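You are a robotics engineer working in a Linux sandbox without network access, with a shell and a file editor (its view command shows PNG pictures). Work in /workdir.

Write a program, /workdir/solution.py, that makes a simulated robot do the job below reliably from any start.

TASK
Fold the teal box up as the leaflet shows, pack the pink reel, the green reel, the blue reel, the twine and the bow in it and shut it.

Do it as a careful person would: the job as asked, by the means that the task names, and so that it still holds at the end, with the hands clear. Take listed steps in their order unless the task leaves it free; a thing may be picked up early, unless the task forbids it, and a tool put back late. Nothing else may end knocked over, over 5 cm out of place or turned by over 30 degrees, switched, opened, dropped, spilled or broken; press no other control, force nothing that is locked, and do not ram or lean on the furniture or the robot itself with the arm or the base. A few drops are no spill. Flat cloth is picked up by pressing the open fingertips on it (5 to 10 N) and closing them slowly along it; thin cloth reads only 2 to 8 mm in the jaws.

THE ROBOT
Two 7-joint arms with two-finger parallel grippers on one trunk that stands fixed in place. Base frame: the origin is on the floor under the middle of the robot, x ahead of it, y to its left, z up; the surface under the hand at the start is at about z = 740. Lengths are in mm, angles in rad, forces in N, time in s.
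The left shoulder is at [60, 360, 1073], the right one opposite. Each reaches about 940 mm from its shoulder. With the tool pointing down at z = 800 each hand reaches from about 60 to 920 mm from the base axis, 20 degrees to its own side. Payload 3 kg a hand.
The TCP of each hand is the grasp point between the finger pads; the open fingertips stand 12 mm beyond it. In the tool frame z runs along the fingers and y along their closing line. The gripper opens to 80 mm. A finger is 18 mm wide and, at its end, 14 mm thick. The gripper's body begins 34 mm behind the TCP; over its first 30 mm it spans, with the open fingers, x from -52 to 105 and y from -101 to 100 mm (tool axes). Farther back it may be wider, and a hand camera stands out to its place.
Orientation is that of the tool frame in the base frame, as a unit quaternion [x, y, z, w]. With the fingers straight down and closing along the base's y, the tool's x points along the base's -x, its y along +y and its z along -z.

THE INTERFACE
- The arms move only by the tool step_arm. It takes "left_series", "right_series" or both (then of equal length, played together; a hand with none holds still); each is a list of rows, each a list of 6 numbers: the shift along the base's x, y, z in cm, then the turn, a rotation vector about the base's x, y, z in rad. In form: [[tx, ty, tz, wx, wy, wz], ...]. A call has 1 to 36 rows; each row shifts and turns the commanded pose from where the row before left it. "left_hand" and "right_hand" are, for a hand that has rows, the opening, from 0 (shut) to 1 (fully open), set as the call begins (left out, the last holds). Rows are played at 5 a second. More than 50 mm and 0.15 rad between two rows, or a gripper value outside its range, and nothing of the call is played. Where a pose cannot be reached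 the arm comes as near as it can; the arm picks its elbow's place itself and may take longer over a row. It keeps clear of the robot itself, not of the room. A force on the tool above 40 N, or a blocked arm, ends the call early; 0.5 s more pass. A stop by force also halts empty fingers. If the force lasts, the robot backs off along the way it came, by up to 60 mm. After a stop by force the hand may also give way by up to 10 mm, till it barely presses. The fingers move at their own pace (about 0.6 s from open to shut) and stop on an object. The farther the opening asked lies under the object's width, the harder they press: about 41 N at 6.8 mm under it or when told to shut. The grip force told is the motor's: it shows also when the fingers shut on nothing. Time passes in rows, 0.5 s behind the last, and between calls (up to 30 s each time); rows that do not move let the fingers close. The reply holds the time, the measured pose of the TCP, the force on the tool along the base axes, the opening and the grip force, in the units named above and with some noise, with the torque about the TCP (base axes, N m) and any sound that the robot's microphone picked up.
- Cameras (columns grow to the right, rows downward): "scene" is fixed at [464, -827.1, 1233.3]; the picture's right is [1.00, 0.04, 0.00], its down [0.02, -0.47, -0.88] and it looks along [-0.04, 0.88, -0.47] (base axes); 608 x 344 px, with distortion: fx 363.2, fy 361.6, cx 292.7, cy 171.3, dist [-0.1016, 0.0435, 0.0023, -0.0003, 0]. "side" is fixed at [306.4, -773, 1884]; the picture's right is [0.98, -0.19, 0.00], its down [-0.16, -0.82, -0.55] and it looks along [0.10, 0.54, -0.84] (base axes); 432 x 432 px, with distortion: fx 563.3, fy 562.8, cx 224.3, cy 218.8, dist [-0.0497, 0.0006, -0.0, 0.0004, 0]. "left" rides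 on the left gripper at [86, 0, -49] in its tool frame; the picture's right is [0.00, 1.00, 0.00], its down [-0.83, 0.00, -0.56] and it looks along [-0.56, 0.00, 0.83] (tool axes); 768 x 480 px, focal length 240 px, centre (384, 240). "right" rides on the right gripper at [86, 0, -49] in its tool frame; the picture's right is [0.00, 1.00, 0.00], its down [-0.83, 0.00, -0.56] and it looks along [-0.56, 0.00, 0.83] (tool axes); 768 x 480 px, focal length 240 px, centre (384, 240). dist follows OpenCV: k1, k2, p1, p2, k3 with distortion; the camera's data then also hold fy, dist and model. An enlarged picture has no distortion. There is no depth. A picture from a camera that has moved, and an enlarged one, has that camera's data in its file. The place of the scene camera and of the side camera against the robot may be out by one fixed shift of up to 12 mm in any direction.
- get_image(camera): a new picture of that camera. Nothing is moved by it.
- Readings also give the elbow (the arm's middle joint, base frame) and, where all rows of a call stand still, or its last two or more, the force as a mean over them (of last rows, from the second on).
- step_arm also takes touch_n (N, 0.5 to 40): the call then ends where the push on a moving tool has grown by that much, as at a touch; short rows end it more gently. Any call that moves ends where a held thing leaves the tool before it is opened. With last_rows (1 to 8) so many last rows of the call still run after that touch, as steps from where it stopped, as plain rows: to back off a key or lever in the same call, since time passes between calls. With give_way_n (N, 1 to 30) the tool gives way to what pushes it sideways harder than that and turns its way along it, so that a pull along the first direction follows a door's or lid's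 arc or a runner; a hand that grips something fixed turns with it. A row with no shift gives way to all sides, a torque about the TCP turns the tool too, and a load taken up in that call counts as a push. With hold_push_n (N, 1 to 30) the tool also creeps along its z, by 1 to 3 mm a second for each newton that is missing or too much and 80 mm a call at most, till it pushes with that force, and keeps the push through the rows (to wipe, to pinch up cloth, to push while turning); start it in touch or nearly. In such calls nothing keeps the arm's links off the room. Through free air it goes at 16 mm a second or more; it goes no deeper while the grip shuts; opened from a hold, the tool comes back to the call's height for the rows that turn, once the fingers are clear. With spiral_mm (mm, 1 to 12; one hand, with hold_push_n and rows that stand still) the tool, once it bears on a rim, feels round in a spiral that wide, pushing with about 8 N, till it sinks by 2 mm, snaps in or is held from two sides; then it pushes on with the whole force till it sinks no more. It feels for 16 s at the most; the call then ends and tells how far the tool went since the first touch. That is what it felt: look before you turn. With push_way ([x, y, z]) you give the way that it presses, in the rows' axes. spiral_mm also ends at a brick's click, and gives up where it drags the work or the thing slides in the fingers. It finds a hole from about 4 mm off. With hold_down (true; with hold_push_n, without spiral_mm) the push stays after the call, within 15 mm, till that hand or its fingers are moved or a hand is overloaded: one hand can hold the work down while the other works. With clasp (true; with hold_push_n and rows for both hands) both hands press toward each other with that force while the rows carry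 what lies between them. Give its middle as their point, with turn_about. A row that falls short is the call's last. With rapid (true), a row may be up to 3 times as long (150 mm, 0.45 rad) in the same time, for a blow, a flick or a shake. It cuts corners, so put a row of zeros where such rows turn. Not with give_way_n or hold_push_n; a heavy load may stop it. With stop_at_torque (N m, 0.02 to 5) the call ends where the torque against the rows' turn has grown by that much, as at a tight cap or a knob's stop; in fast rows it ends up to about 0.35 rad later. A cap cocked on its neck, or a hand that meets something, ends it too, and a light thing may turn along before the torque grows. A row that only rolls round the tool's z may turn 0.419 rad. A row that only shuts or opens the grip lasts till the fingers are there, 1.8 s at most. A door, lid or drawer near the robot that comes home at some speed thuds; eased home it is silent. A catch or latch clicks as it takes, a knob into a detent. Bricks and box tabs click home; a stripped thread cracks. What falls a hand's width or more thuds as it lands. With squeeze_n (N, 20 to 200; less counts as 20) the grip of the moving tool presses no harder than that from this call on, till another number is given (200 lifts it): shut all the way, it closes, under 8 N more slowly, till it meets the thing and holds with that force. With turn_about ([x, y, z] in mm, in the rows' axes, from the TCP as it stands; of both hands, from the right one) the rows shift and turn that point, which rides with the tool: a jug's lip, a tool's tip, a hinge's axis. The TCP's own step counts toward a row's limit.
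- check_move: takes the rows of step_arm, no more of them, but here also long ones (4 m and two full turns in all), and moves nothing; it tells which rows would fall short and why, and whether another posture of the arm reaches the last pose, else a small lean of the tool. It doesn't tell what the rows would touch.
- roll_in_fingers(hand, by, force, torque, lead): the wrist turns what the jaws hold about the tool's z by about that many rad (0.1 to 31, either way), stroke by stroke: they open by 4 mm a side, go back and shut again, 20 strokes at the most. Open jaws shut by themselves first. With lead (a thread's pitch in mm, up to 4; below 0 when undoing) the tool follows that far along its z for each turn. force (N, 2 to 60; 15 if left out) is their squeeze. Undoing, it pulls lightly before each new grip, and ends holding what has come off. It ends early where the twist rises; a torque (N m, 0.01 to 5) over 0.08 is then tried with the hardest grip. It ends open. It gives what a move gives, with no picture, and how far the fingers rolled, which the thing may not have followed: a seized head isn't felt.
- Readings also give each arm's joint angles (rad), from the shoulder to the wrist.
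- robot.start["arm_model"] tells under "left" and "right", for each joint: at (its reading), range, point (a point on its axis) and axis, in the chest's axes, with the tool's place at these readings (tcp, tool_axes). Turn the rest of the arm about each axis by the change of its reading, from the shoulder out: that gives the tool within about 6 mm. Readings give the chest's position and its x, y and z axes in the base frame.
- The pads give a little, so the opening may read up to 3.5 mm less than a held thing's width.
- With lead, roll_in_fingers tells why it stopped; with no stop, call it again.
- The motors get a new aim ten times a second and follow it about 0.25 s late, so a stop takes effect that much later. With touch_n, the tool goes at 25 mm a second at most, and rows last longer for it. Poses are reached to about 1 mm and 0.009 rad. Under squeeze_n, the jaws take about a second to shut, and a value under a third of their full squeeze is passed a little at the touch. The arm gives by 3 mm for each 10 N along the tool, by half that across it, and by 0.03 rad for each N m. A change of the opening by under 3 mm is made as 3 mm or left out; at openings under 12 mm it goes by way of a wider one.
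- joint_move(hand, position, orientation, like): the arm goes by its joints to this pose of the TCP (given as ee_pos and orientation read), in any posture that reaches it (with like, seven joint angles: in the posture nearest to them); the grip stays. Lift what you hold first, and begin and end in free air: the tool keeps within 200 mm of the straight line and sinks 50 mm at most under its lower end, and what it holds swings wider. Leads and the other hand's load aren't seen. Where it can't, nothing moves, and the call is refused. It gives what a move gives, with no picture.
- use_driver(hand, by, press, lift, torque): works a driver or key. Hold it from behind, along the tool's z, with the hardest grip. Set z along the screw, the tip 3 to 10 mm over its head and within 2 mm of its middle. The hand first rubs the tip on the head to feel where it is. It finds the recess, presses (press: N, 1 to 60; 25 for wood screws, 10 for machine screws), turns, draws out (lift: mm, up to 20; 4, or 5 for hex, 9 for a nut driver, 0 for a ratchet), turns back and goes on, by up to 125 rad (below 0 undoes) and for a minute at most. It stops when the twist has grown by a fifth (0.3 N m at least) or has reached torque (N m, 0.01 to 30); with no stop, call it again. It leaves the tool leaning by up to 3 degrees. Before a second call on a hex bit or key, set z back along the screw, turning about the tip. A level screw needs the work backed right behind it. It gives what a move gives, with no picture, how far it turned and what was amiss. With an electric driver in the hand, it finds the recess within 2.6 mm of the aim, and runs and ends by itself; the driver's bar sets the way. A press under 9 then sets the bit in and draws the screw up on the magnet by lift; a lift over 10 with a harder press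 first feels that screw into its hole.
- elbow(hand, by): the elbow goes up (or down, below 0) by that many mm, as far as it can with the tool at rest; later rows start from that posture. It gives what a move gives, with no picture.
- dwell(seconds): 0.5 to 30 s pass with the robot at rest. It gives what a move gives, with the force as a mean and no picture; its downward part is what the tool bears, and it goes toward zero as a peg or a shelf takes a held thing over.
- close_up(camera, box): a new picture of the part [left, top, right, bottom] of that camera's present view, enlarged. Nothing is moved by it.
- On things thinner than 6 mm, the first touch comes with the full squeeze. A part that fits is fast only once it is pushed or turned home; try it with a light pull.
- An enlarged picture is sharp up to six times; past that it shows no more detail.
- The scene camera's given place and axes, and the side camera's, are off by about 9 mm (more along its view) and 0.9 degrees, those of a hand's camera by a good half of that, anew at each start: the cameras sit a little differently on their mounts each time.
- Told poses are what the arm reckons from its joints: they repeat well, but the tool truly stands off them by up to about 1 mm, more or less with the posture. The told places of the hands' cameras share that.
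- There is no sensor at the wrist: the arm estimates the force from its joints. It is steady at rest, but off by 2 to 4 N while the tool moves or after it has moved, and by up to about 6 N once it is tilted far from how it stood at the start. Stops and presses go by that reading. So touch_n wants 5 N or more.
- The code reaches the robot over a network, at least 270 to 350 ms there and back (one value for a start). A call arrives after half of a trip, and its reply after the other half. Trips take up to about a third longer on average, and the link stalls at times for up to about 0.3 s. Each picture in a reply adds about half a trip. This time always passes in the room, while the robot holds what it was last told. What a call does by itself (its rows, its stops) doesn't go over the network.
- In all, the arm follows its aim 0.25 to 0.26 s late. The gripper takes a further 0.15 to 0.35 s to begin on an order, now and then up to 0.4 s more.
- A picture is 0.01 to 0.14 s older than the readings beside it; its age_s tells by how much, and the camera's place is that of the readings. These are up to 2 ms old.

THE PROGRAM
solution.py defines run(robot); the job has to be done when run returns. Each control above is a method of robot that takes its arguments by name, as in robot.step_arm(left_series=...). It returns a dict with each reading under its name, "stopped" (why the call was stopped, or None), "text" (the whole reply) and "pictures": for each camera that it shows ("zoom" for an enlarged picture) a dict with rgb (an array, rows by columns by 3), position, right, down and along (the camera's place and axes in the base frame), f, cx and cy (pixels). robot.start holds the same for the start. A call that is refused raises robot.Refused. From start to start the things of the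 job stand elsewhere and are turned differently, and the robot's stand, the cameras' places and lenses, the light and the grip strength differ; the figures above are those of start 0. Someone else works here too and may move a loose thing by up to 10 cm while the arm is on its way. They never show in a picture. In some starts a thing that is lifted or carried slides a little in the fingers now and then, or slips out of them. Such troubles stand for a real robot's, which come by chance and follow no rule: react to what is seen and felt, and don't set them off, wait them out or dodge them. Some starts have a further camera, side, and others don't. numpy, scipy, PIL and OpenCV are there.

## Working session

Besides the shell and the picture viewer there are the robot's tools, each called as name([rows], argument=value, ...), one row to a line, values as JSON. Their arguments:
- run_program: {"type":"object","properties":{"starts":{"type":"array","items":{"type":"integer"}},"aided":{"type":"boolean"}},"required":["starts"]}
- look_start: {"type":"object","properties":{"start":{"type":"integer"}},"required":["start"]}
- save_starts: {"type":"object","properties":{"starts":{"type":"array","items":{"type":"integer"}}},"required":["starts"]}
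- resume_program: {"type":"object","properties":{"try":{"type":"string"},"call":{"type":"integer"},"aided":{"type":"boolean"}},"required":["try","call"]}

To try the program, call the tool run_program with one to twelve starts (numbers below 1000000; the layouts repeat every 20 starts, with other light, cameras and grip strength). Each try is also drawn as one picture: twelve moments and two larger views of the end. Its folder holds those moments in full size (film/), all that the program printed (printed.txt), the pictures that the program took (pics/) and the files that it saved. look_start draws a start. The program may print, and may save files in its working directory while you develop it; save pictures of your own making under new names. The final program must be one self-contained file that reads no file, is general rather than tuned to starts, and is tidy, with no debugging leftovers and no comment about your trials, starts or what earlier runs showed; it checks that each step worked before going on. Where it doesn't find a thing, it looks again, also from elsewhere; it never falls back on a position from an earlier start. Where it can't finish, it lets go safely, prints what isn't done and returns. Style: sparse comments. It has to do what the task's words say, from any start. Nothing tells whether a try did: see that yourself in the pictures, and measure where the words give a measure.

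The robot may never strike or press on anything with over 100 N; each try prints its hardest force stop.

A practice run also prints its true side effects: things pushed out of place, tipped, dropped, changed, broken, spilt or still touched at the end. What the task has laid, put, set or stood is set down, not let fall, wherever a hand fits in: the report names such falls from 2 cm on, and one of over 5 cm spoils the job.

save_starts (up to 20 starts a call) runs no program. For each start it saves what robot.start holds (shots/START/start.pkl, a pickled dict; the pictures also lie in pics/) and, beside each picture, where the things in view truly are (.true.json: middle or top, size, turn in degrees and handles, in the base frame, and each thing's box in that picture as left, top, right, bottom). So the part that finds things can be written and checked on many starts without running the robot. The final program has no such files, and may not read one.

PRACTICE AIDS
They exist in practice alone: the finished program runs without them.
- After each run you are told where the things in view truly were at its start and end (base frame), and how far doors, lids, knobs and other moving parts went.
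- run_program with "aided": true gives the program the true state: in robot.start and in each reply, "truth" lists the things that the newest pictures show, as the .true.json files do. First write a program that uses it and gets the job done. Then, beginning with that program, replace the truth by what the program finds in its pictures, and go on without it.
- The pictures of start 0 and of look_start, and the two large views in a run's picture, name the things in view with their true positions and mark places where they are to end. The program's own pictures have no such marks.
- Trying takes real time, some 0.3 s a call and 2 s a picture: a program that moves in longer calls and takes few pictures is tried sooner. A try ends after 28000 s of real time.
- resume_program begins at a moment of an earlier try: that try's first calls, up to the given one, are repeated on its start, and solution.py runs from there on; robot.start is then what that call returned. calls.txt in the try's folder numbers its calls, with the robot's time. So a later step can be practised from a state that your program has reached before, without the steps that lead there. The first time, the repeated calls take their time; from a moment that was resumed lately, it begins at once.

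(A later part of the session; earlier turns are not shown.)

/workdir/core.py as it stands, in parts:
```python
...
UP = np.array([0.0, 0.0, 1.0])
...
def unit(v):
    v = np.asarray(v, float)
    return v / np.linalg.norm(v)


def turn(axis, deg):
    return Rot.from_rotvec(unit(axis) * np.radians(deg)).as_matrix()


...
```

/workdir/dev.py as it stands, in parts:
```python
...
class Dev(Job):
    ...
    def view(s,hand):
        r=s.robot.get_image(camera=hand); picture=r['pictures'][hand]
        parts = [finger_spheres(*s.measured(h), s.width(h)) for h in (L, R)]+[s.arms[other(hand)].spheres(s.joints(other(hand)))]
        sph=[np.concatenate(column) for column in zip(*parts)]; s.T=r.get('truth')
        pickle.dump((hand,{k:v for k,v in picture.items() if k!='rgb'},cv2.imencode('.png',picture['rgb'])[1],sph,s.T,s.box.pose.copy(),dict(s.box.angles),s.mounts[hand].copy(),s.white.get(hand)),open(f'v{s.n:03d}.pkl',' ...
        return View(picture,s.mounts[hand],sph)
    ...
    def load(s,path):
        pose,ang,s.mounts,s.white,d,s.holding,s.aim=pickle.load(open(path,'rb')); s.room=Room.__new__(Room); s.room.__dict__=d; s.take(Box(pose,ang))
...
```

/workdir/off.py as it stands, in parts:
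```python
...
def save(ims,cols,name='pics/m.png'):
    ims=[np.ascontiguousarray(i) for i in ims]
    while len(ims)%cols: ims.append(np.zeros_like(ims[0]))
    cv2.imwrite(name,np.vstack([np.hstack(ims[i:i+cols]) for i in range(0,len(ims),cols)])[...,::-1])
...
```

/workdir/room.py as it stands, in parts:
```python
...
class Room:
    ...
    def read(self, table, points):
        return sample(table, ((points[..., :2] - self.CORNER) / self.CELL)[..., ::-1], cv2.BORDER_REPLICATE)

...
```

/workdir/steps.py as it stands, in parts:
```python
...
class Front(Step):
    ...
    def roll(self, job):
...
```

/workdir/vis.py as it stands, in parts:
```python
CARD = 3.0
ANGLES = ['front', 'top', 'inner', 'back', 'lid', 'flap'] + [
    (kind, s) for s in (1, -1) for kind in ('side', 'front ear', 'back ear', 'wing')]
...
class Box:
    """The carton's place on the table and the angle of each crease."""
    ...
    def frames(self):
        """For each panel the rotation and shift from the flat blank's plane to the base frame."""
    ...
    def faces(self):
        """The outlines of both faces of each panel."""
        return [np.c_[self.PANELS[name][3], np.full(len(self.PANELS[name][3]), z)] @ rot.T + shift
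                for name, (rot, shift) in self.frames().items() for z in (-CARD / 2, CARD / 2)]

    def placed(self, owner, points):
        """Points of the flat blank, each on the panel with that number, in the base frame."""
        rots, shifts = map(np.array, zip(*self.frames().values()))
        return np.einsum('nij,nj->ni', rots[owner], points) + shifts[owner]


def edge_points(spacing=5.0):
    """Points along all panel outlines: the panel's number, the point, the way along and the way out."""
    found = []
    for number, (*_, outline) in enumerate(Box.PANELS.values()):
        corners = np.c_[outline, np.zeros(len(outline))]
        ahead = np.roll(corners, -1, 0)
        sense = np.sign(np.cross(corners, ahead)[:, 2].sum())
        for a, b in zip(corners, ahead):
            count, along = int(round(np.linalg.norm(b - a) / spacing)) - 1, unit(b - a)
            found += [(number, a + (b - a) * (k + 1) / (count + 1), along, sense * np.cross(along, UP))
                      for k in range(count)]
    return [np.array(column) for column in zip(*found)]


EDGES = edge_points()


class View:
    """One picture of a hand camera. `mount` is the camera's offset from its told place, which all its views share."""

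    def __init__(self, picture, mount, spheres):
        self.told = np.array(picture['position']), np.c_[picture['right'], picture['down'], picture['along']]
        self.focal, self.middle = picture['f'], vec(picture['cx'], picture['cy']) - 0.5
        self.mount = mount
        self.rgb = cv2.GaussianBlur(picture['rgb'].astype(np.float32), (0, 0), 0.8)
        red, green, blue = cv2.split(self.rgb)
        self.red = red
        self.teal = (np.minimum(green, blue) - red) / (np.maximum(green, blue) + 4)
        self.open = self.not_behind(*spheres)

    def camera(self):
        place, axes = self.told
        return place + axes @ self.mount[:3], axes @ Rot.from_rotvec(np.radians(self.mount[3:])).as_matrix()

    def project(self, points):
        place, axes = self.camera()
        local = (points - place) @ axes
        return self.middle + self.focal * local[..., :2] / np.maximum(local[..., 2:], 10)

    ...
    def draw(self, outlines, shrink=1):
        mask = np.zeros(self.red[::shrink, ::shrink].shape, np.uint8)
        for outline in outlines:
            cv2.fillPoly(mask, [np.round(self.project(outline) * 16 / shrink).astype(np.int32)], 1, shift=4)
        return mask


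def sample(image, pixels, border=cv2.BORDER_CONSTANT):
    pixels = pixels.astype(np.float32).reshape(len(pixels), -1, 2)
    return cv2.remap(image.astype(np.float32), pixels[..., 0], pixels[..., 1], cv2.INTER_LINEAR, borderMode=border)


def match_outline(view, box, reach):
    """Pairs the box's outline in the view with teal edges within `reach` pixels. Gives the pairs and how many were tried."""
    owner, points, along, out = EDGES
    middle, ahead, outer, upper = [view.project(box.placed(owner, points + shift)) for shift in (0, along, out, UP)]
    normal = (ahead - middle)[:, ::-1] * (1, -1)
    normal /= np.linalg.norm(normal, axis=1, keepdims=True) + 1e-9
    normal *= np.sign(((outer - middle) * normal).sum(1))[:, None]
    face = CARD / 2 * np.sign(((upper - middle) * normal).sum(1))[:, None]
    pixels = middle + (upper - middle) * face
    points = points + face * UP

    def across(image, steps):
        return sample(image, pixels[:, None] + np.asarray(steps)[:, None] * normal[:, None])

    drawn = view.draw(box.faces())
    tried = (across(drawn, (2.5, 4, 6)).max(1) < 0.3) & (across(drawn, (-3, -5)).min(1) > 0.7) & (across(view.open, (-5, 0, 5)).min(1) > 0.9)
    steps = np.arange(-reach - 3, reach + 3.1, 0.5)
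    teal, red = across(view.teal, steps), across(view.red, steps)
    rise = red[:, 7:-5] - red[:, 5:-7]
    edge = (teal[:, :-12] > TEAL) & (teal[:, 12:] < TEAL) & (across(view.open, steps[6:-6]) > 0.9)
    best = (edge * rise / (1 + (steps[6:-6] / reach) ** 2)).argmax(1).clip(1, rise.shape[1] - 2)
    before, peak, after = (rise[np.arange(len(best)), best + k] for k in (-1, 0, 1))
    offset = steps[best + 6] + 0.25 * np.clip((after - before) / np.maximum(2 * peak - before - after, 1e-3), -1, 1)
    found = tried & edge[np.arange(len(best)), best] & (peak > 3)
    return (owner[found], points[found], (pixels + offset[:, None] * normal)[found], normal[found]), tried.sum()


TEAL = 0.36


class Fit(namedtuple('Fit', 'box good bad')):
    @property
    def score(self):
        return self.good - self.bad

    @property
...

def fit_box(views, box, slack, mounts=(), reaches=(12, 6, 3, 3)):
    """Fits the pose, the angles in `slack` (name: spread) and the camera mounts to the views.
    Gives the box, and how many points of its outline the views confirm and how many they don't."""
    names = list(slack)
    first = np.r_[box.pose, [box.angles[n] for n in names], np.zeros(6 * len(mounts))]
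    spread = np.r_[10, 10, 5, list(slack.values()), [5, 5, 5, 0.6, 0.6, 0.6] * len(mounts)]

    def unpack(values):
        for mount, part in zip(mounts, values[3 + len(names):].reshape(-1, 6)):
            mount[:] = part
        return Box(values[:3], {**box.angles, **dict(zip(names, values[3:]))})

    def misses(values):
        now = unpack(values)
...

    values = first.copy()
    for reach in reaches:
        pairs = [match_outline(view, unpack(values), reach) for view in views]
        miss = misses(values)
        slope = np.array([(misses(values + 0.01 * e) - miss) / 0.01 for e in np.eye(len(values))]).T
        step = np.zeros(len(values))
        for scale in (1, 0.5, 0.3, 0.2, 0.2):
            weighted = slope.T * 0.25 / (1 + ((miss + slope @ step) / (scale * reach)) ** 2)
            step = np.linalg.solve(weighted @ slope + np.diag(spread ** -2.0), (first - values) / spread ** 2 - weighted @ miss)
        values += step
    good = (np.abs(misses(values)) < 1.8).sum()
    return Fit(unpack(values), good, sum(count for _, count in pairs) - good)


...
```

run_program(starts=[47,44,59], aided=true)

```text
start 47: the program ran to its end; ended at 509 s after 208 calls; force stops 0; side effects: none; picture: runs/062_start47/film.png
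truly, at the start (base frame, mm): teal box middle [539.0, -32.0, 741.0], turned -163.0 degrees; pink reel middle [584.0, 337.0, 757.0], turned -158.0 degrees; teal box inside top [540.0, -34.0, 743.0], turned -163.0 degrees; green reel middle [674.0, 328.0, 757.0], turned -158.0 degrees; blue reel middle [616.0, 259.0, 757.0], turned -158.0 degrees; twine middle [706.0, 250.0, 757.0], turned -158.0 degrees; bow middle [648.0, 181.0, 757.0], turned -158.0 degrees; teal box right side middle [434.0, -65.0, 741.0], turned to 0.0 degrees (shut 90.0, open 0.0); teal box right front ear middle [402.0, 37.0, 741.0], turned to -0.0 degrees (shut 90.0, open 0.0); teal box front wall middle [508.0, 68.0, 741.0], turned to -0.0 degrees (shut 90.0, open 0.0); teal box right back ear middle [466.0, -165.0, 741.0], turned to 0.0 degrees (shut 90.0, open 0.0); teal box back wall middle [571.0, -132.0, 741.0], turned to -0.0 degrees (shut 90.0, open 0.0); teal box wall top middle [500.0, 94.0, 741.0], turned to -0.0 degrees (shut 90.0, open 0.0); teal box inner wall middle [492.0, 119.0, 741.0], turned to 0.0 degrees (shut 90.0, open 0.0); teal box left side middle [645.0, 1.0, 741.0], turned to 0.0 degrees (shut 90.0, open 0.0); teal box left front ear middle [612.0, 103.0, 741.0], turned to -0.0 degrees (shut 90.0, open 0.0)
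truly, at the end (base frame, mm): teal box middle [512.0, -36.0, 742.0], turned -174.0 degrees; pink reel middle [584.0, 337.0, 757.0], turned -158.0 degrees; teal box inside top [512.0, -37.0, 743.0], turned -174.0 degrees; green reel middle [674.0, 328.0, 757.0], turned -158.0 degrees; blue reel middle [616.0, 259.0, 757.0], turned -158.0 degrees; twine middle [706.0, 250.0, 757.0], turned -158.0 degrees; bow middle [648.0, 181.0, 757.0], turned -158.0 degrees; teal box right back ear middle [421.0, -146.0, 764.0], turned to -35.1 degrees (shut 90.0, open 0.0); teal box inner wall middle [496.0, 117.0, 768.0], turned to 0.4 degrees (shut 90.0, open 0.0); teal box right lid wing middle [435.0, -254.0, 742.0], turned to 0.1 degrees (shut 90.0, open 0.0); teal box right side middle [425.0, -45.0, 765.0], turned to 86.8 degrees (shut 90.0, open 0.0); teal box right front ear middle [446.0, 34.0, 767.0], turned to 93.0 degrees (shut 90.0, open 0.0); teal box wall top middle [498.0, 93.0, 757.0], turned to 6.6 degrees (shut 90.0, open 0.0); teal box back wall middle [524.0, -140.0, 742.0], turned to -0.0 degrees (shut 90.0, open 0.0); teal box lid middle [535.0, -240.0, 741.0], turned to 0.0 degrees (shut 90.0, open 0.0); teal box front wall middle [501.0, 68.0, 749.0], turned to 17.4 degrees (shut 90.0, open 0.0)
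truly, parts that move: teal box right side turns from 90 (shut) to 0 (open) degrees: 0 at the start, 0 to 158.9 on the way, 86.8 at the end; teal box right front ear turns from 90 (shut) to 0 (open) degrees: -0 at the start, -70.3 to 171 on the way, 93 at the end; teal box front wall turns from 90 (shut) to 0 (open) degrees: -0 at the start, -0 to 41.8 on the way, 17.4 at the end; teal box right back ear turns from 90 (shut) to 0 (open) degrees: 0 at the start, -70.3 to 0 on the way, -35.1 at the end; teal box back wall turns from 90 (shut) to 0 (open) degrees: -0 at the start, -0 to -0 on the way, -0 at the end; teal box wall top turns from 90 (shut) to 0 (open) degrees: -0 at the start, -0 to 20.7 on the way, 6.6 at the end; teal box inner wall turns from 90 (shut) to 0 (open) degrees: 0 at the start, 0 to 13.9 on the way, 0.4 at the end; teal box left side turns from 90 (shut) to 0 (open) degrees: 0 at the start, 0 to 151.4 on the way, 80.4 at the end
! t354 the box is not where it was @do/nudge_side/come_down
! t402 the box is not where it was @do/nudge_side/come_down
! t450 the box is not where it was @do/nudge_side/come_down
! t497 the box is not where it was @do/nudge_side/come_down
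TROUBLE the box is not where it was t508 ['                ~~~~^^^^^^^^^^^', "    g.save(n0+k); log('STEP',n0+k,todo[k].name,'t%.0f'%g.last['time'],f1(g.box.pose)); attempt(g,todo[k:])", '  File "solution.py", line 1114, in attempt']

start 44: the program crashed; ended at 255 s after 94 calls; force stops 0; side effects: none; picture: runs/062_start44/film.png
truly, at the start (base frame, mm): teal box middle [536.0, -190.0, 741.0], turned 147.0 degrees; pink reel middle [636.0, 279.0, 757.0], turned 153.0 degrees; teal box inside top [535.0, -191.0, 743.0], turned 147.0 degrees; green reel middle [689.0, 205.0, 757.0], turned 153.0 degrees; blue reel middle [598.0, 204.0, 757.0], turned 153.0 degrees; twine middle [651.0, 130.0, 757.0], turned 153.0 degrees; bow middle [560.0, 129.0, 757.0], turned 153.0 degrees; gift wrap work board middle [634.0, 186.0, 744.0], turned 153.0 degrees; teal box left side middle [629.0, -249.0, 741.0], turned to 0.0 degrees (shut 90.0, open 0.0); teal box left back ear middle [572.0, -337.0, 741.0], turned to 0.0 degrees (shut 90.0, open 0.0); teal box left front ear middle [687.0, -159.0, 741.0], turned to -0.0 degrees (shut 90.0, open 0.0); box leaflet middle [887.0, -214.0, 873.0], turned -81.0 degrees; teal box back wall middle [480.0, -279.0, 741.0], turned to -0.0 degrees (shut 90.0, open 0.0); teal box front wall middle [593.0, -101.0, 741.0], turned to -0.0 degrees (shut 90.0, open 0.0); teal box wall top middle [608.0, -79.0, 741.0], turned to -0.0 degrees (shut 90.0, open 0.0); yellow t-shirt middle [602.0, 509.0, 770.0], its own corners (two of the hem, then the upper outer ends) [[571.0, 496.0, 751.0], [596.0, 492.0, 741.0], [661.0, 424.0, 741.0], [578.0, 609.0, 742.0]], the middle of its top edge [647.0, 526.0, 742.0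], 22% lying open
truly, at the end (base frame, mm): teal box middle [549.0, -199.0, 742.0], turned 161.0 degrees; pink reel middle [636.0, 279.0, 757.0], turned 153.0 degrees; teal box inside top [548.0, -201.0, 743.0], turned 161.0 degrees; green reel middle [689.0, 205.0, 757.0], turned 153.0 degrees; blue reel middle [598.0, 204.0, 757.0], turned 153.0 degrees; twine middle [651.0, 130.0, 757.0], turned 153.0 degrees; bow middle [560.0, 129.0, 757.0], turned 153.0 degrees; teal box right front ear middle [516.0, -106.0, 769.0], turned to 91.6 degrees (shut 90.0, open 0.0); teal box back wall middle [515.0, -299.0, 742.0], turned to 0.0 degrees (shut 90.0, open 0.0); teal box lid middle [483.0, -393.0, 741.0], turned to -0.0 degrees (shut 90.0, open 0.0); teal box front wall middle [583.0, -99.0, 742.0], turned to 0.0 degrees (shut 90.0, open 0.0); teal box right back ear middle [417.0, -260.0, 762.0], turned to -34.7 degrees (shut 90.0, open 0.0); teal box wall top middle [591.0, -74.0, 742.0], turned to -0.0 degrees (shut 90.0, open 0.0); teal box inner wall middle [600.0, -49.0, 742.0], turned to -0.0 degrees (shut 90.0, open 0.0); teal box right side middle [464.0, -170.0, 765.0], turned to 81.1 degrees (shut 90.0, open 0.0); teal box right lid wing middle [387.0, -364.0, 742.0], turned to 0.0 degrees (shut 90.0, open 0.0)
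truly, parts that move: teal box left side turns from 90 (shut) to 0 (open) degrees: 0 at the start, 0 to 154.2 on the way, 85.6 at the end; teal box left back ear turns from 90 (shut) to 0 (open) degrees: 0 at the start, -52.7 to 0.1 on the way, -33.6 at the end; teal box left front ear turns from 90 (shut) to 0 (open) degrees: -0 at the start, -52.7 to -0 on the way, -33.6 at the end; teal box back wall turns from 90 (shut) to 0 (open) degrees: -0 at the start, -0 to -0 on the way, 0 at the end; teal box front wall turns from 90 (shut) to 0 (open) degrees: -0 at the start, -0 to 0.1 on the way, 0 at the end; teal box wall top turns from 90 (shut) to 0 (open) degrees: -0 at the start, -0 to -0 on the way, -0 at the end; teal box right back ear turns from 90 (shut) to 0 (open) degrees: 0 at the start, -69.8 to 0 on the way, -34.7 at the end; teal box right side turns from 90 (shut) to 0 (open) degrees: 0 at the start, 0 to 158.7 on the way, 81.1 at the end
! t60 the box is not where it was @make_room/slide/slide
Traceback (most recent call last):
  File "solution.py", line 1167, in run
    try: main(g); print('DONE t%.0f'%g.last['time'])
         ~~~~^^^
  File "solution.py", line 1170, in main
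    g.survey(); work(g,steps())
                ~~~~^^^^^^^^^^^
  File "solution.py", line 1164, in work
    g.save(n0+k); log('STEP',n0+k,todo[k].name,'t%.0f'%g.last['time'],f1(g.box.pose)); attempt(g,todo[k:])
                                                                                       ~~~~~~~^^^^^^^^^^^^
  File "solution.py", line 1106, in attempt
    make_room(job, todo)
    ~~~~~~~~~^^^^^^^^^^^
  File "solution.py", line 1097, in make_room
    job.slide(place)
    ~~~~~~~~~^^^^^^^
  File "solution.py", line 1154, in slide
    log(' SLIDE',f1(s.box.pose),f1(pose)); super().slide(pose)
                                           ~~~~~~~~~~~~~^^^^^^
  File "solution.py", line 804, in slide
    spots = [vec(-45, 185, CARD + TIP)] + [vec(-45, 0, CARD + TIP)] * (abs(self.box.angles['front']) < 5)
                                          ~~~~~~~~~~~~~~~~~~~~~~~~~~^~~~~~~~~~~~~~~~~~~~~~~~~~~~~~~~~~~~~
TypeError: can't multiply sequence by non-int of type 'numpy.bool'

start 59: the program crashed; ended at 115 s after 41 calls; force stops 0; side effects: none; picture: runs/062_start59/film.png
truly, at the start (base frame, mm): teal box middle [437.0, -295.0, 741.0], turned 166.0 degrees; pink reel middle [330.0, 28.0, 757.0], turned -109.0 degrees; teal box inside top [436.0, -297.0, 743.0], turned 166.0 degrees; green reel middle [395.0, 90.0, 757.0], turned -109.0 degrees; blue reel middle [409.0, 1.0, 757.0], turned -109.0 degrees; twine middle [475.0, 64.0, 757.0], turned -109.0 degrees; bow middle [489.0, -26.0, 757.0], turned -109.0 degrees; teal box front wall middle [462.0, -193.0, 741.0], turned to -0.0 degrees (shut 90.0, open 0.0); teal box left front ear middle [569.0, -217.0, 741.0], turned to -0.0 degrees (shut 90.0, open 0.0); teal box wall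 top middle [468.0, -167.0, 741.0], turned to -0.0 degrees (shut 90.0, open 0.0); teal box left side middle [544.0, -321.0, 741.0], turned to 0.0 degrees (shut 90.0, open 0.0); teal box inner wall middle [474.0, -141.0, 741.0], turned to 0.0 degrees (shut 90.0, open 0.0); box leaflet middle [743.0, -363.0, 873.0], turned -99.0 degrees; teal box right front ear middle [355.0, -165.0, 741.0], turned to -0.0 degrees (shut 90.0, open 0.0); teal box right side middle [330.0, -269.0, 741.0], turned to 0.0 degrees (shut 90.0, open 0.0); teal box back wall middle [412.0, -398.0, 741.0], turned to -0.0 degrees (shut 90.0, open 0.0)
truly, at the end (base frame, mm): teal box middle [435.0, -295.0, 742.0], turned 166.0 degrees; pink reel middle [330.0, 28.0, 757.0], turned -109.0 degrees; teal box inside top [434.0, -297.0, 743.0], turned 166.0 degrees; green reel middle [395.0, 90.0, 757.0], turned -109.0 degrees; blue reel middle [409.0, 1.0, 757.0], turned -109.0 degrees; twine middle [475.0, 64.0, 757.0], turned -109.0 degrees; bow middle [489.0, -26.0, 757.0], turned -109.0 degrees; teal box right front ear middle [358.0, -171.0, 764.0], turned to -34.8 degrees (shut 90.0, open 0.0); teal box right side middle [349.0, -274.0, 765.0], turned to 86.6 degrees (shut 90.0, open 0.0); teal box back wall middle [409.0, -397.0, 742.0], turned to 0.0 degrees (shut 90.0, open 0.0); teal box left back ear middle [516.0, -424.0, 742.0], turned to 0.2 degrees (shut 90.0, open 0.0); teal box left side middle [541.0, -322.0, 742.0], turned to 0.0 degrees (shut 90.0, open 0.0); teal box right back ear middle [310.0, -367.0, 764.0], turned to -34.8 degrees (shut 90.0, open 0.0); teal box front wall middle [460.0, -193.0, 742.0], turned to 0.0 degrees (shut 90.0, open 0.0); teal box lid middle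 [384.0, -494.0, 742.0], turned to -0.0 degrees (shut 90.0, open 0.0); teal box wall top middle [467.0, -167.0, 742.0], turned to -0.0 degrees (shut 90.0, open 0.0)
truly, parts that move: teal box front wall turns from 90 (shut) to 0 (open) degrees: -0 at the start, -0 to -0 on the way, 0 at the end; teal box left front ear turns from 90 (shut) to 0 (open) degrees: -0 at the start, -0 to -0 on the way, 0 at the end; teal box wall top turns from 90 (shut) to 0 (open) degrees: -0 at the start, -0 to -0 on the way, -0 at the end; teal box left side turns from 90 (shut) to 0 (open) degrees: 0 at the start, 0 to 0 on the way, 0 at the end; teal box inner wall turns from 90 (shut) to 0 (open) degrees: 0 at the start, 0 to 0 on the way, -0 at the end; teal box right front ear turns from 90 (shut) to 0 (open) degrees: -0 at the start, -68.5 to -0 on the way, -34.8 at the end; teal box right side turns from 90 (shut) to 0 (open) degrees: 0 at the start, 0 to 158.5 on the way, 86.6 at the end; teal box back wall turns from 90 (shut) to 0 (open) degrees: -0 at the start, -0 to -0 on the way, 0 at the end
Traceback (most recent call last):
  File "solution.py", line 1167, in run
    try: main(g); print('DONE t%.0f'%g.last['time'])
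         ~~~~^^^
  File "solution.py", line 1170, in main
    g.survey(); work(g,steps())
                ~~~~^^^^^^^^^^^
  File "solution.py", line 1164, in work
    g.save(n0+k); log('STEP',n0+k,todo[k].name,'t%.0f'%g.last['time'],f1(g.box.pose)); attempt(g,todo[k:])
                                                                                       ~~~~~~~^^^^^^^^^^^^
  File "solution.py", line 1106, in attempt
    make_room(job, todo)
    ~~~~~~~~~^^^^^^^^^^^
  File "solution.py", line 1097, in make_room
    job.slide(place)
    ~~~~~~~~~^^^^^^^
  File "solution.py", line 1154, in slide
    log(' SLIDE',f1(s.box.pose),f1(pose)); super().slide(pose)
                                           ~~~~~~~~~~~~~^^^^^^
  File "solution.py", line 804, in slide
    spots = [vec(-45, 185, CARD + TIP)] + [vec(-45, 0, CARD + TIP)] * (abs(self.box.angles['front']) < 5)
                                          ~~~~~~~~~~~~~~~~~~~~~~~~~~^~~~~~~~~~~~~~~~~~~~~~~~~~~~~~~~~~~~~
TypeError: can't multiply sequence by non-int of type 'numpy.bool'
```

```bash
cd /workdir; grep -v "^    t" runs/062_start47/log.txt | head -40 | cut -c1-150; echo; grep -v "^    t" runs/062_start44/log.txt | head -22| cut -c1-150; grep -A9 SLIDE runs/062_start44/log.txt | head -10 | cut -c1-170
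```

```text
STEP 0 the near side t35 [538.1,-31.8,197.6]
 SLIDE [538.1,-31.8,197.6] [532.0,-30.0,180.0]
  look v6 r moved[-0.6,0.1,-0.1] err[1.4,-0.8,0.6]
  look v7 r moved[-12.7,-4.3,8.3] err[1.6,-1.0,0.3]
  look v8 r moved[1.2,-0.9,0.1] err[0.5,0.1,0.4]
  look v9 l moved[-0.9,1.1,-0.1] err[1.2,-1.1,0.3]
  look v10 l moved[0.3,0.3,-0.4] err[1.1,-0.3,-0.1] fe+=-35/-33 s+=86/87 be+=-35/-33
STEP 1 the far side t138 [519.9,-33.8,187.9]
  look v11 l moved[-2.3,-1.1,0.0] err[1.4,-0.3,-0.0] s+=86/90 fe+=-35/-34
  look v12 r moved[0.6,-1.3,-0.1] err[0.9,1.1,-0.2] s+=85/87 fe+=-35/-34
  look v13 r moved[-1.6,0.3,-1.1] err[0.2,-1.2,-0.3] s+=85/87 fe+=-35/-34 be-=-32/-33 s-=85/87 fe-=-32/-33
STEP 2 the near front ear t207 [516.7,-35.9,186.7]
  look v14 r moved[-0.6,0.3,-0.3] err[0.9,-0.5,-0.6] be+=-35/-34 be-=-32/-31 s+=85/90
  look v15 l moved[-0.6,0.1,0.2] err[1.4,-0.7,-0.3] be+=-35/-35 fe+=-35/-35 be-=-32/-32 s+=85/91
  look v16 l moved[0.7,-0.0,0.1] err[0.8,-0.6,-0.2] be+=-35/-35 fe+=93/93 be-=-32/-32
STEP 3 the far front ear t254 [516.2,-35.5,186.8]
  look v17 l moved[-0.0,-1.1,-0.1] err[0.9,0.5,-0.3] be+=-35/-35 fe-=-32/-31 be-=-32/-32 s+=81/81
  look v18 l moved[-0.1,0.6,-0.0] err[1.0,-0.1,-0.3] be+=-35/-35 fe-=92/93 be-=-32/-32
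STEP 4 the front wall t281 [516.0,-36.0,186.7]
  look v19 r moved[3.5,0.8,-1.3] err[-3.5,-0.4,-1.6] be+=-35/-35 s+=82/82 be-=-32/-30 fe-=92/91 fe+=93/93
  look v20 l moved[-3.2,-1.1,1.3] err[-0.2,0.4,-0.3] be+=-35/-35 s+=82/83 be-=-32/-30 s-=80/84
  look v21 l moved[-0.7,-1.5,-1.0] err[0.6,1.8,-0.3] be+=-35/-35 s+=82/84 inner=0/4 top=7/3 be-=-32/-30 s-=80/83
  look v22 l moved[-1.0,1.7,0.8] err[1.5,-0.0,0.5] be+=-35/-35 s+=82/84 fe+=93/93 be-=-32/-32 s-=80/84
  look v23 l moved[0.0,0.0,0.0] err[1.5,-0.0,0.5] be+=-35/-35 s+=87/84 fe-=92/91 s-=80/84 be-=-32/-32 fe+=93/93
! t354 the box is not where it was @do/nudge_side/come_down
  look v26 r moved[-0.5,0.8,-0.0] err[1.4,-1.8,0.4] be+=-35/-34 s+=87/80 be-=-32/-31 s-=80/82 fe+=93/93 fe-=92/94
  look v27 l moved[0.1,-0.1,-0.1] err[1.4,-0.7,0.3] be+=-35/-32 s+=87/82 fe+=93/93 be-=-32/-33 s-=80/85
  look v28 l moved[0.0,0.0,0.0] err[1.4,-0.7,0.3] be+=-35/-32 s+=87/82 fe-=92/94 s-=80/85 be-=-32/-33 fe+=93/93
! t402 the box is not where it was @do/nudge_side/come_down
  look v31 r moved[-0.5,0.4,-0.0] err[1.1,-1.1,0.3] be+=-35/-32 s+=87/80 be-=-32/-31 s-=80/81 fe+=93/93 fe-=92/95
  look v32 l moved[0.2,-0.3,0.0] err[1.0,-0.7,0.4] be+=-35/-31 s+=87/82 fe+=93/93 be-=-32/-32 s-=80/84 front=17/18
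  look v33 l moved[0.0,0.0,0.0] err[1.0,-0.7,0.4] be+=-35/-31 s+=87/82 fe-=92/95 s-=80/84 be-=-32/-32 fe+=93/93
! t450 the box is not where it was @do/nudge_side/come_down
  look v36 r moved[-0.1,0.4,-0.0] err[1.1,-1.5,0.3] be+=-35/-31 s+=87/79 be-=-32/-32 s-=80/81 fe+=93/93 fe-=92/95
  look v37 l moved[0.1,-0.3,0.0] err[1.1,-0.2,0.3] be+=-35/-31 s+=87/81 fe+=93/93 be-=-32/-33 s-=80/85
  look v38 l moved[0.0,0.0,0.0] err[1.1,-0.2,0.3] be+=-35/-31 s+=87/81 fe-=92/95 s-=80/85 be-=-32/-33 fe+=93/93
! t497 the box is not where it was @do/nudge_side/come_down

STEP 0 the near side t36 [537.3,-190.6,147.2]
 SLIDE [537.3,-190.6,147.2] [524.0,-210.0,180.0]
  look v6 r moved[0.7,-1.1,0.0] err[-2.6,0.3,0.2]
  look v7 r moved[0.0,0.0,0.0] err[28.0,11.0,17.0]
! t60 the box is not where it was @make_room/slide/slide
  look v10 r moved[-0.1,0.5,0.1] err[-1.4,0.5,-0.3]
  look v11 l moved[-0.4,0.7,-0.1] err[-0.9,-0.0,-0.4]
  look v12 l moved[0.3,0.2,-0.5] err[-1.1,-0.4,0.1] fe+=-35/-33 s+=86/87 be+=-35/-33
STEP 1 the far side t140 [553.2,-199.0,162.1]
  look v13 l moved[-1.0,0.5,-0.1] err[-0.9,-0.9,0.1] s+=86/89 fe+=-35/-34
  look v14 r moved[0.6,-1.9,0.5] err[-1.2,1.0,0.5] s+=86/87 fe+=-35/-34
  look v15 r moved[-1.1,0.8,-1.5] err[-1.5,-1.0,0.0] s+=86/86 fe+=-35/-34 be-=-34/-33 s-=86/86 fe-=-34/-33
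STEP 2 the near front ear t206 [551.7,-199.6,161.0]
  look v16 r moved[-0.5,-1.0,-0.0] err[-1.6,1.1,-0.0] be+=-35/-34 be-=-34/-35 s+=86/91
  look v17 l moved[-0.4,1.2,0.1] err[-0.8,0.1,0.1] be+=-35/-34 fe+=-35/-35 be-=-34/-33 s+=86/92
  look v18 l moved[0.2,0.3,0.0] err[-0.9,-0.2,0.1] be+=-35/-34 fe+=92/93 be-=-34/-33
STEP 3 the far front ear t251 [550.9,-199.1,161.1]
 SLIDE [550.9,-199.1,161.1] [540.0,-200.0,185.0]
 SLIDE [537.3,-190.6,147.2] [524.0,-210.0,180.0]
    t42 hover R[-45.0,184.1,129.0] e[-0.0,-0.9,-1.0] F[-1.2,-0.4,0.6] g80 
  look v6 r moved[0.7,-1.1,0.0] err[-2.6,0.3,0.2]
    t51 sink R[-44.4,185.0,22.0] e[0.6,-0.0,0.0] F[-0.8,-0.3,1.0] g80 
    t54 touch R[-44.3,184.7,15.3] e[0.0,0.0,0.0] F[-0.3,-0.9,1.5] g80 touch
    t57 slide R[-44.4,185.2,15.1] e[-0.1,0.5,-0.2] F[1.3,-0.7,8.9] g80 
    t60 slide R[-43.8,185.1,126.8] e[0.5,0.4,-3.2] F[-1.6,-0.4,0.7] g80 
  look v7 r moved[0.0,0.0,0.0] err[28.0,11.0,17.0]
! t60 the box is not where it was @make_room/slide/slide
    t62 let_go R[-43.9,184.5,189.8] e[-0.1,-0.6,-0.2] F[-1.4,-0.0,0.8] g80 
```

```bash
cd /workdir && cat >> off.py <<'EOF'
def loadlook(run,n):
    hand,cam,png,sph,truth,pose,ang,mount,white=pickle.load(open(glob.glob(f'/workdir/runs/{run}*')[0]+f'/v{n:03d}.pkl','rb'))
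    cam=dict(cam,rgb=cv2.imdecode(png,1)); v=View(cam,mount,sph); v.hand=hand; v.truth=truth; v.raw=cam['rgb']; v.white=white
    return v,Box(pose,ang)
def slack_of(b): return {n:4.0 if abs(a)>3 else 0.7 for n,a in b.angles.items()}
def overlay(v,box,gain=1.5):
    im=np.clip(v.raw*gain,0,255).astype(np.uint8); im[v.open==0]//=2
    for f in box.faces()[::2]: cv2.polylines(im,[np.round(v.project(f)*16).astype(np.int32)],True,(255,255,0),1,cv2.LINE_AA,4)
    (o,p,pix,n),t=match_outline(v,box,3)
    for u in pix: cv2.circle(im,tuple(np.round(u).astype(int).tolist()),2,(255,0,0),-1)
    return im
EOF
cat > lk.py <<'EOF'
exec(open('off.py').read())
ims=[]
for a in sys.argv[2:]:
    v,b=loadlook(sys.argv[1],int(a.rstrip('r'))); f=fit_box([v],b,slack_of(b)); print(a,f.good,f.bad,(f.box.pose-b.pose))
    ims.append(np.clip(v.raw*1.5,0,255).astype(np.uint8)[:400] if a[-1]=='r' else overlay(v,f.box)[:400])
save(ims,2 if len(ims)>1 else 1)
EOF
python3 lk.py 062_start47 23 19 18r 21
```

```text
23 68 59 [-4.62 -5.44 -2.89]
19 160 79 [ 3.47  0.76 -1.28]
18r 156 33 [-0.18  0.55 -0.02]
21 52 52 [ 0.12 -0.17 -0.02]
```

View /workdir/pics/m.png

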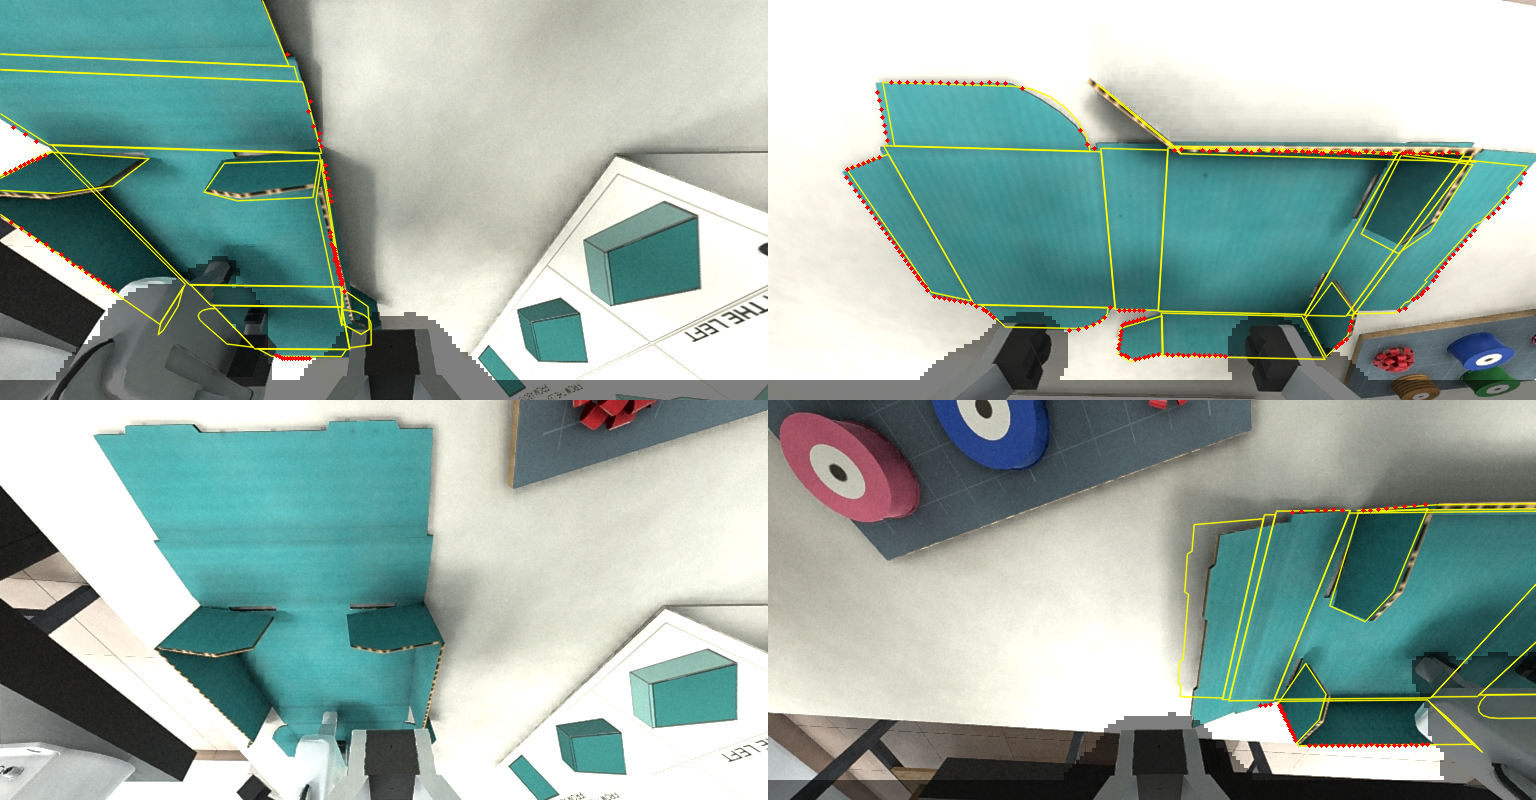

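```bash
cd /workdir && python3 - <<'EOF'
s=open('vis.py').read()
a=s.index("    def placed(self"); b=s.index("class View:")
s=s[:a]+'''    def placed(self, owner, points):
        """Points of the flat blank, each on the panel with that number, in the base frame."""
        rots, shifts = map(np.array, zip(*self.frames().values()))
        return np.einsum('nij,...nj->...ni', rots[owner], points) + shifts[owner]

    def hides(self, points, eye):
        """Which of the points lie behind a panel."""
        hidden = np.zeros(len(points), bool)
        for number, (rot, shift) in enumerate(self.frames().values()):
            p, e = (points - shift) @ rot, (eye - shift) @ rot
            behind = (p[:, 2] * e[2] < 0) & (abs(p[:, 2]) > 2)
            hidden |= behind & (panel_at(p + (e - p) * p[:, 2:] / np.where(behind, p[:, 2] - e[2], 1)[:, None]) == number)
        return hidden


def panel_map():
    numbers = np.full((600, 400), -1, np.int32)
    for number, (*_, outline) in enumerate(Box.PANELS.values()):
        cv2.fillPoly(numbers, [np.round(np.array(outline) + 200).astype(np.int32)], number)
    return numbers


PANEL_MAP = panel_map()


def panel_at(points):
    """The number of the panel at these points of the flat blank, or -1."""
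    x, y = np.round(points[:, :2] + 200).clip(0, (399, 599)).astype(int).T
    return PANEL_MAP[y, x]


def edge_points(spacing=5.0):
    """Points along all panel outlines: the panel's number, the point, the way along and the way out."""
    found = []
    for number, (*_, outline) in enumerate(Box.PANELS.values()):
        corners = np.c_[outline, np.zeros(len(outline))]
        ahead = np.roll(corners, -1, 0)
        sense = np.sign(np.cross(corners, ahead)[:, 2].sum())
        for a, b in zip(corners, ahead):
            count, along = int(round(np.linalg.norm(b - a) / spacing)) - 1, unit(b - a)
            found += [(number, a + (b - a) * (k + 1) / (count + 1), along, sense * np.cross(along, UP))
                      for k in range(count)]
    return [np.array(column) for column in zip(*found)]


EDGES = edge_points()


'''+s[b:]
a=s.index("def match_outline("); b=s.index("TEAL = 0.36")
s=s[:a]+'''def match_outline(view, box, reach):
    """Pairs the box's outline and its brown rims with teal edges within `reach` pixels. Gives the pairs and how many were tried."""
    owner, points, along, out = EDGES
    eye = view.camera()[0]
    places = box.placed(owner, np.array([points + shift for shift in (0, along, out, UP)]))
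    middle, ahead, outer, upper = view.project(places)
    normal = (ahead - middle)[:, ::-1] * (1, -1)
    normal /= np.linalg.norm(normal, axis=1, keepdims=True) + 1e-9
    inward = ((outer - middle) * normal).sum(1)
    normal *= np.sign(inward)[:, None]
    thick = CARD * ((upper - middle) * normal).sum(1)
    rim = (panel_at(points + 2 * out) < 0) & ((places[2] - places[0])[:, 2] > 0.45)
    face = CARD / 2 * np.sign(np.where(rim, ((eye - places[0]) * (places[3] - places[0])).sum(1), thick))[:, None]
    pixels, points = middle + (upper - middle) * face, points + face * UP

    def across(image, steps):
        return sample(image, pixels[:, None] + np.asarray(steps)[:, None] * normal[:, None])

    drawn = view.draw(box.faces())
    outline = (across(drawn, (2.5, 4, 6)).max(1) < 0.3) & (across(drawn, (-3, -5)).min(1) > 0.7)
    plain_rim = (outline | (abs(thick) > 2.2)) & (abs(inward) > 0.16) & ~box.hides(places[0], eye)
    tried = np.where(rim, plain_rim, outline) & (across(view.open, (-5, 0, 5)).min(1) > 0.9)
    steps = np.arange(-reach - 3, reach + 3.1, 0.5)
    teal, red = across(view.teal, steps), across(view.red, steps)
    rise = red[:, 7:-5] - red[:, 5:-7]
    beyond = np.where(rim[:, None], np.minimum(teal[:, 9:-3], teal[:, 12:]), teal[:, 12:])
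    edge = (teal[:, :-12] > TEAL) & (beyond < TEAL) & (across(view.open, steps[6:-6]) > 0.9)
    best = (edge * rise / (1 + (steps[6:-6] / reach) ** 2)).argmax(1).clip(1, rise.shape[1] - 2)
    before, peak, after = (rise[np.arange(len(best)), best + k] for k in (-1, 0, 1))
    offset = steps[best + 6] + 0.25 * np.clip((after - before) / np.maximum(2 * peak - before - after, 1e-3), -1, 1)
    found = tried & edge[np.arange(len(best)), best] & (peak > 3)
    return (owner[found], points[found], (pixels + offset[:, None] * normal)[found], normal[found]), tried.sum()


'''+s[b:]
s=s.replace("def fit_box(views, box, slack, mounts=(), reaches=(12, 6, 3, 3)):","def fit_box(views, box, slack, mounts=(), reaches=(12, 6, 3, 3), play=10.0):")
s=s.replace("np.r_[10, 10, 5, list","np.r_[play, play, 0.4 * play, list").replace("slope.T * 0.25 /","slope.T * W /")
s=s.replace("TEAL = 0.36\n","TEAL = 0.36\nW = 0.25\n")
open('vis.py','w').write(s)
EOF
cat > bench.py <<'EOF'
exec(open('off.py').read())
import collections
SHORT={'right side':('side',1),'left side':('side',-1),'right front ear':('front ear',1),'left front ear':('front ear',-1),'right back ear':('back ear',1),'left back ear':('back ear',-1),'front wall':'front','wall top':'top','inner wall':'inner','back wall':'back','lid':'lid','right lid wing':('wing',1),'left lid wing':('wing',-1),'lid flap':'flap'}
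def cases(run,lo=6,hi=999):
    out=[]
    for f in sorted(glob.glob(f'runs/{run}/v*.pkl'))[lo:hi]:
        n=int(f[-7:-4]); v,b=loadlook(run,n); T={t['name']:t for t in v.truth or []}
        if 'teal box' not in T or v.told[0][2]>1100: continue
        ang={SHORT[k[9:]]:t['now'] for k,t in T.items() if k[9:] in SHORT and 'now' in t}
        out.append((n,v,Box((*T['teal box']['centre'][:2],T['teal box']['yaw']%360),{**b.angles,**ang}),ang))
    for i,(n,v,b,ang) in enumerate(out):
        for k in ANGLES:
            if k not in ang:
                nx=[c[3][k] for c in out[i+1:i+3] if k in c[3]]; pv=[c[3][k] for c in out[:i] if k in c[3]]
                nb=[c[2].angles[k] for c in out[i+1:i+2]]
                if pv and abs(pv[-1]-b.angles[k])<9: b.angles[k]=pv[-1]
                elif nx and abs(nx[0]-b.angles[k])<9: b.angles[k]=nx[0]
    return out
def bench(C,play,rng,verbose=False,**kw):
    E=[];A=collections.defaultdict(list);Q=[]
    for n,v,b,ang in C:
        b0=Box(b.pose+rng.normal(0,1,3)*(2,2,.7),{k:a+rng.normal()*3*(abs(a)>3) for k,a in b.angles.items()})
        f=fit_box([v],b0,slack_of(b),play=play,**kw); e=np.r_[turn(UP,b.pose[2])[:2,:2].T@(f.box.pose-b.pose)[:2],(f.box.pose-b.pose)[2]]
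        E.append(e); Q.append(f.good/(f.good+f.bad))
        for k,a in ang.items():
            if abs(a)>3: A[k if isinstance(k,str) else k[0]].append(f.box.angles[k]-a)
        if verbose and (np.abs(e[:2]).max()>2.5 or Q[-1]<.68): print('  ',n,e,f.good,f.bad)
    print('rms',np.sqrt(np.mean(np.square(E),0)),'max',np.abs(E).max(0),'share',np.percentile(Q,[0,10,50]),' '.join(f'{k}:{np.mean(a):.1f}±{np.std(a):.1f}' for k,a in A.items()))
if __name__=='__main__':
    C=cases('062_start47',8,34)+cases('062_start44',10)+cases('062_start59')
    for W,play in ((.25,10),(.25,3),(.06,10),(.06,3),(.03,3)): bench(C,play,np.random.default_rng(0),W==.06 and play==3)
EOF
python3 bench.py
```

```text
rms [1.95 1.13 0.34] max [9.45 4.21 0.89] share [0.55 0.73 0.93] front ear:0.5±1.5 side:-0.8±1.9 back ear:0.2±2.6 top:4.1±0.0 front:0.6±0.0
rms [1.89 0.87 0.33] max [9.04 2.41 0.74] share [0.55 0.74 0.93] front ear:0.5±1.6 side:-0.8±1.8 back ear:0.2±2.6 top:4.1±0.0 front:0.7±0.0
rms [1.29 0.85 0.42] max [3.4  2.6  1.55] share [0.45 0.74 0.91] front ear:-0.4±2.1 side:-0.8±1.4 back ear:0.5±2.9 top:4.1±0.0 front:1.2±0.0
   19 [-3.35 -0.06 -1.49] 152 96
   21 [1.41 2.37 0.18] 68 66
   14 [-0.9  -4.07  0.7 ] 51 18
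rms [1.21 1.14 0.42] max [3.35 4.07 1.49] share [0.51 0.73 0.9 ] front ear:-0.4±2.1 side:-1.0±1.4 back ear:0.4±2.9 top:4.1±0.0 front:1.6±0.0
rms [1.21 1.34 0.44] max [3.22 4.34 1.43] share [0.5  0.69 0.88] front ear:-0.6±2.3 side:-0.8±1.5 back ear:0.5±3.0 top:4.1±0.0 front:1.4±0.0
```

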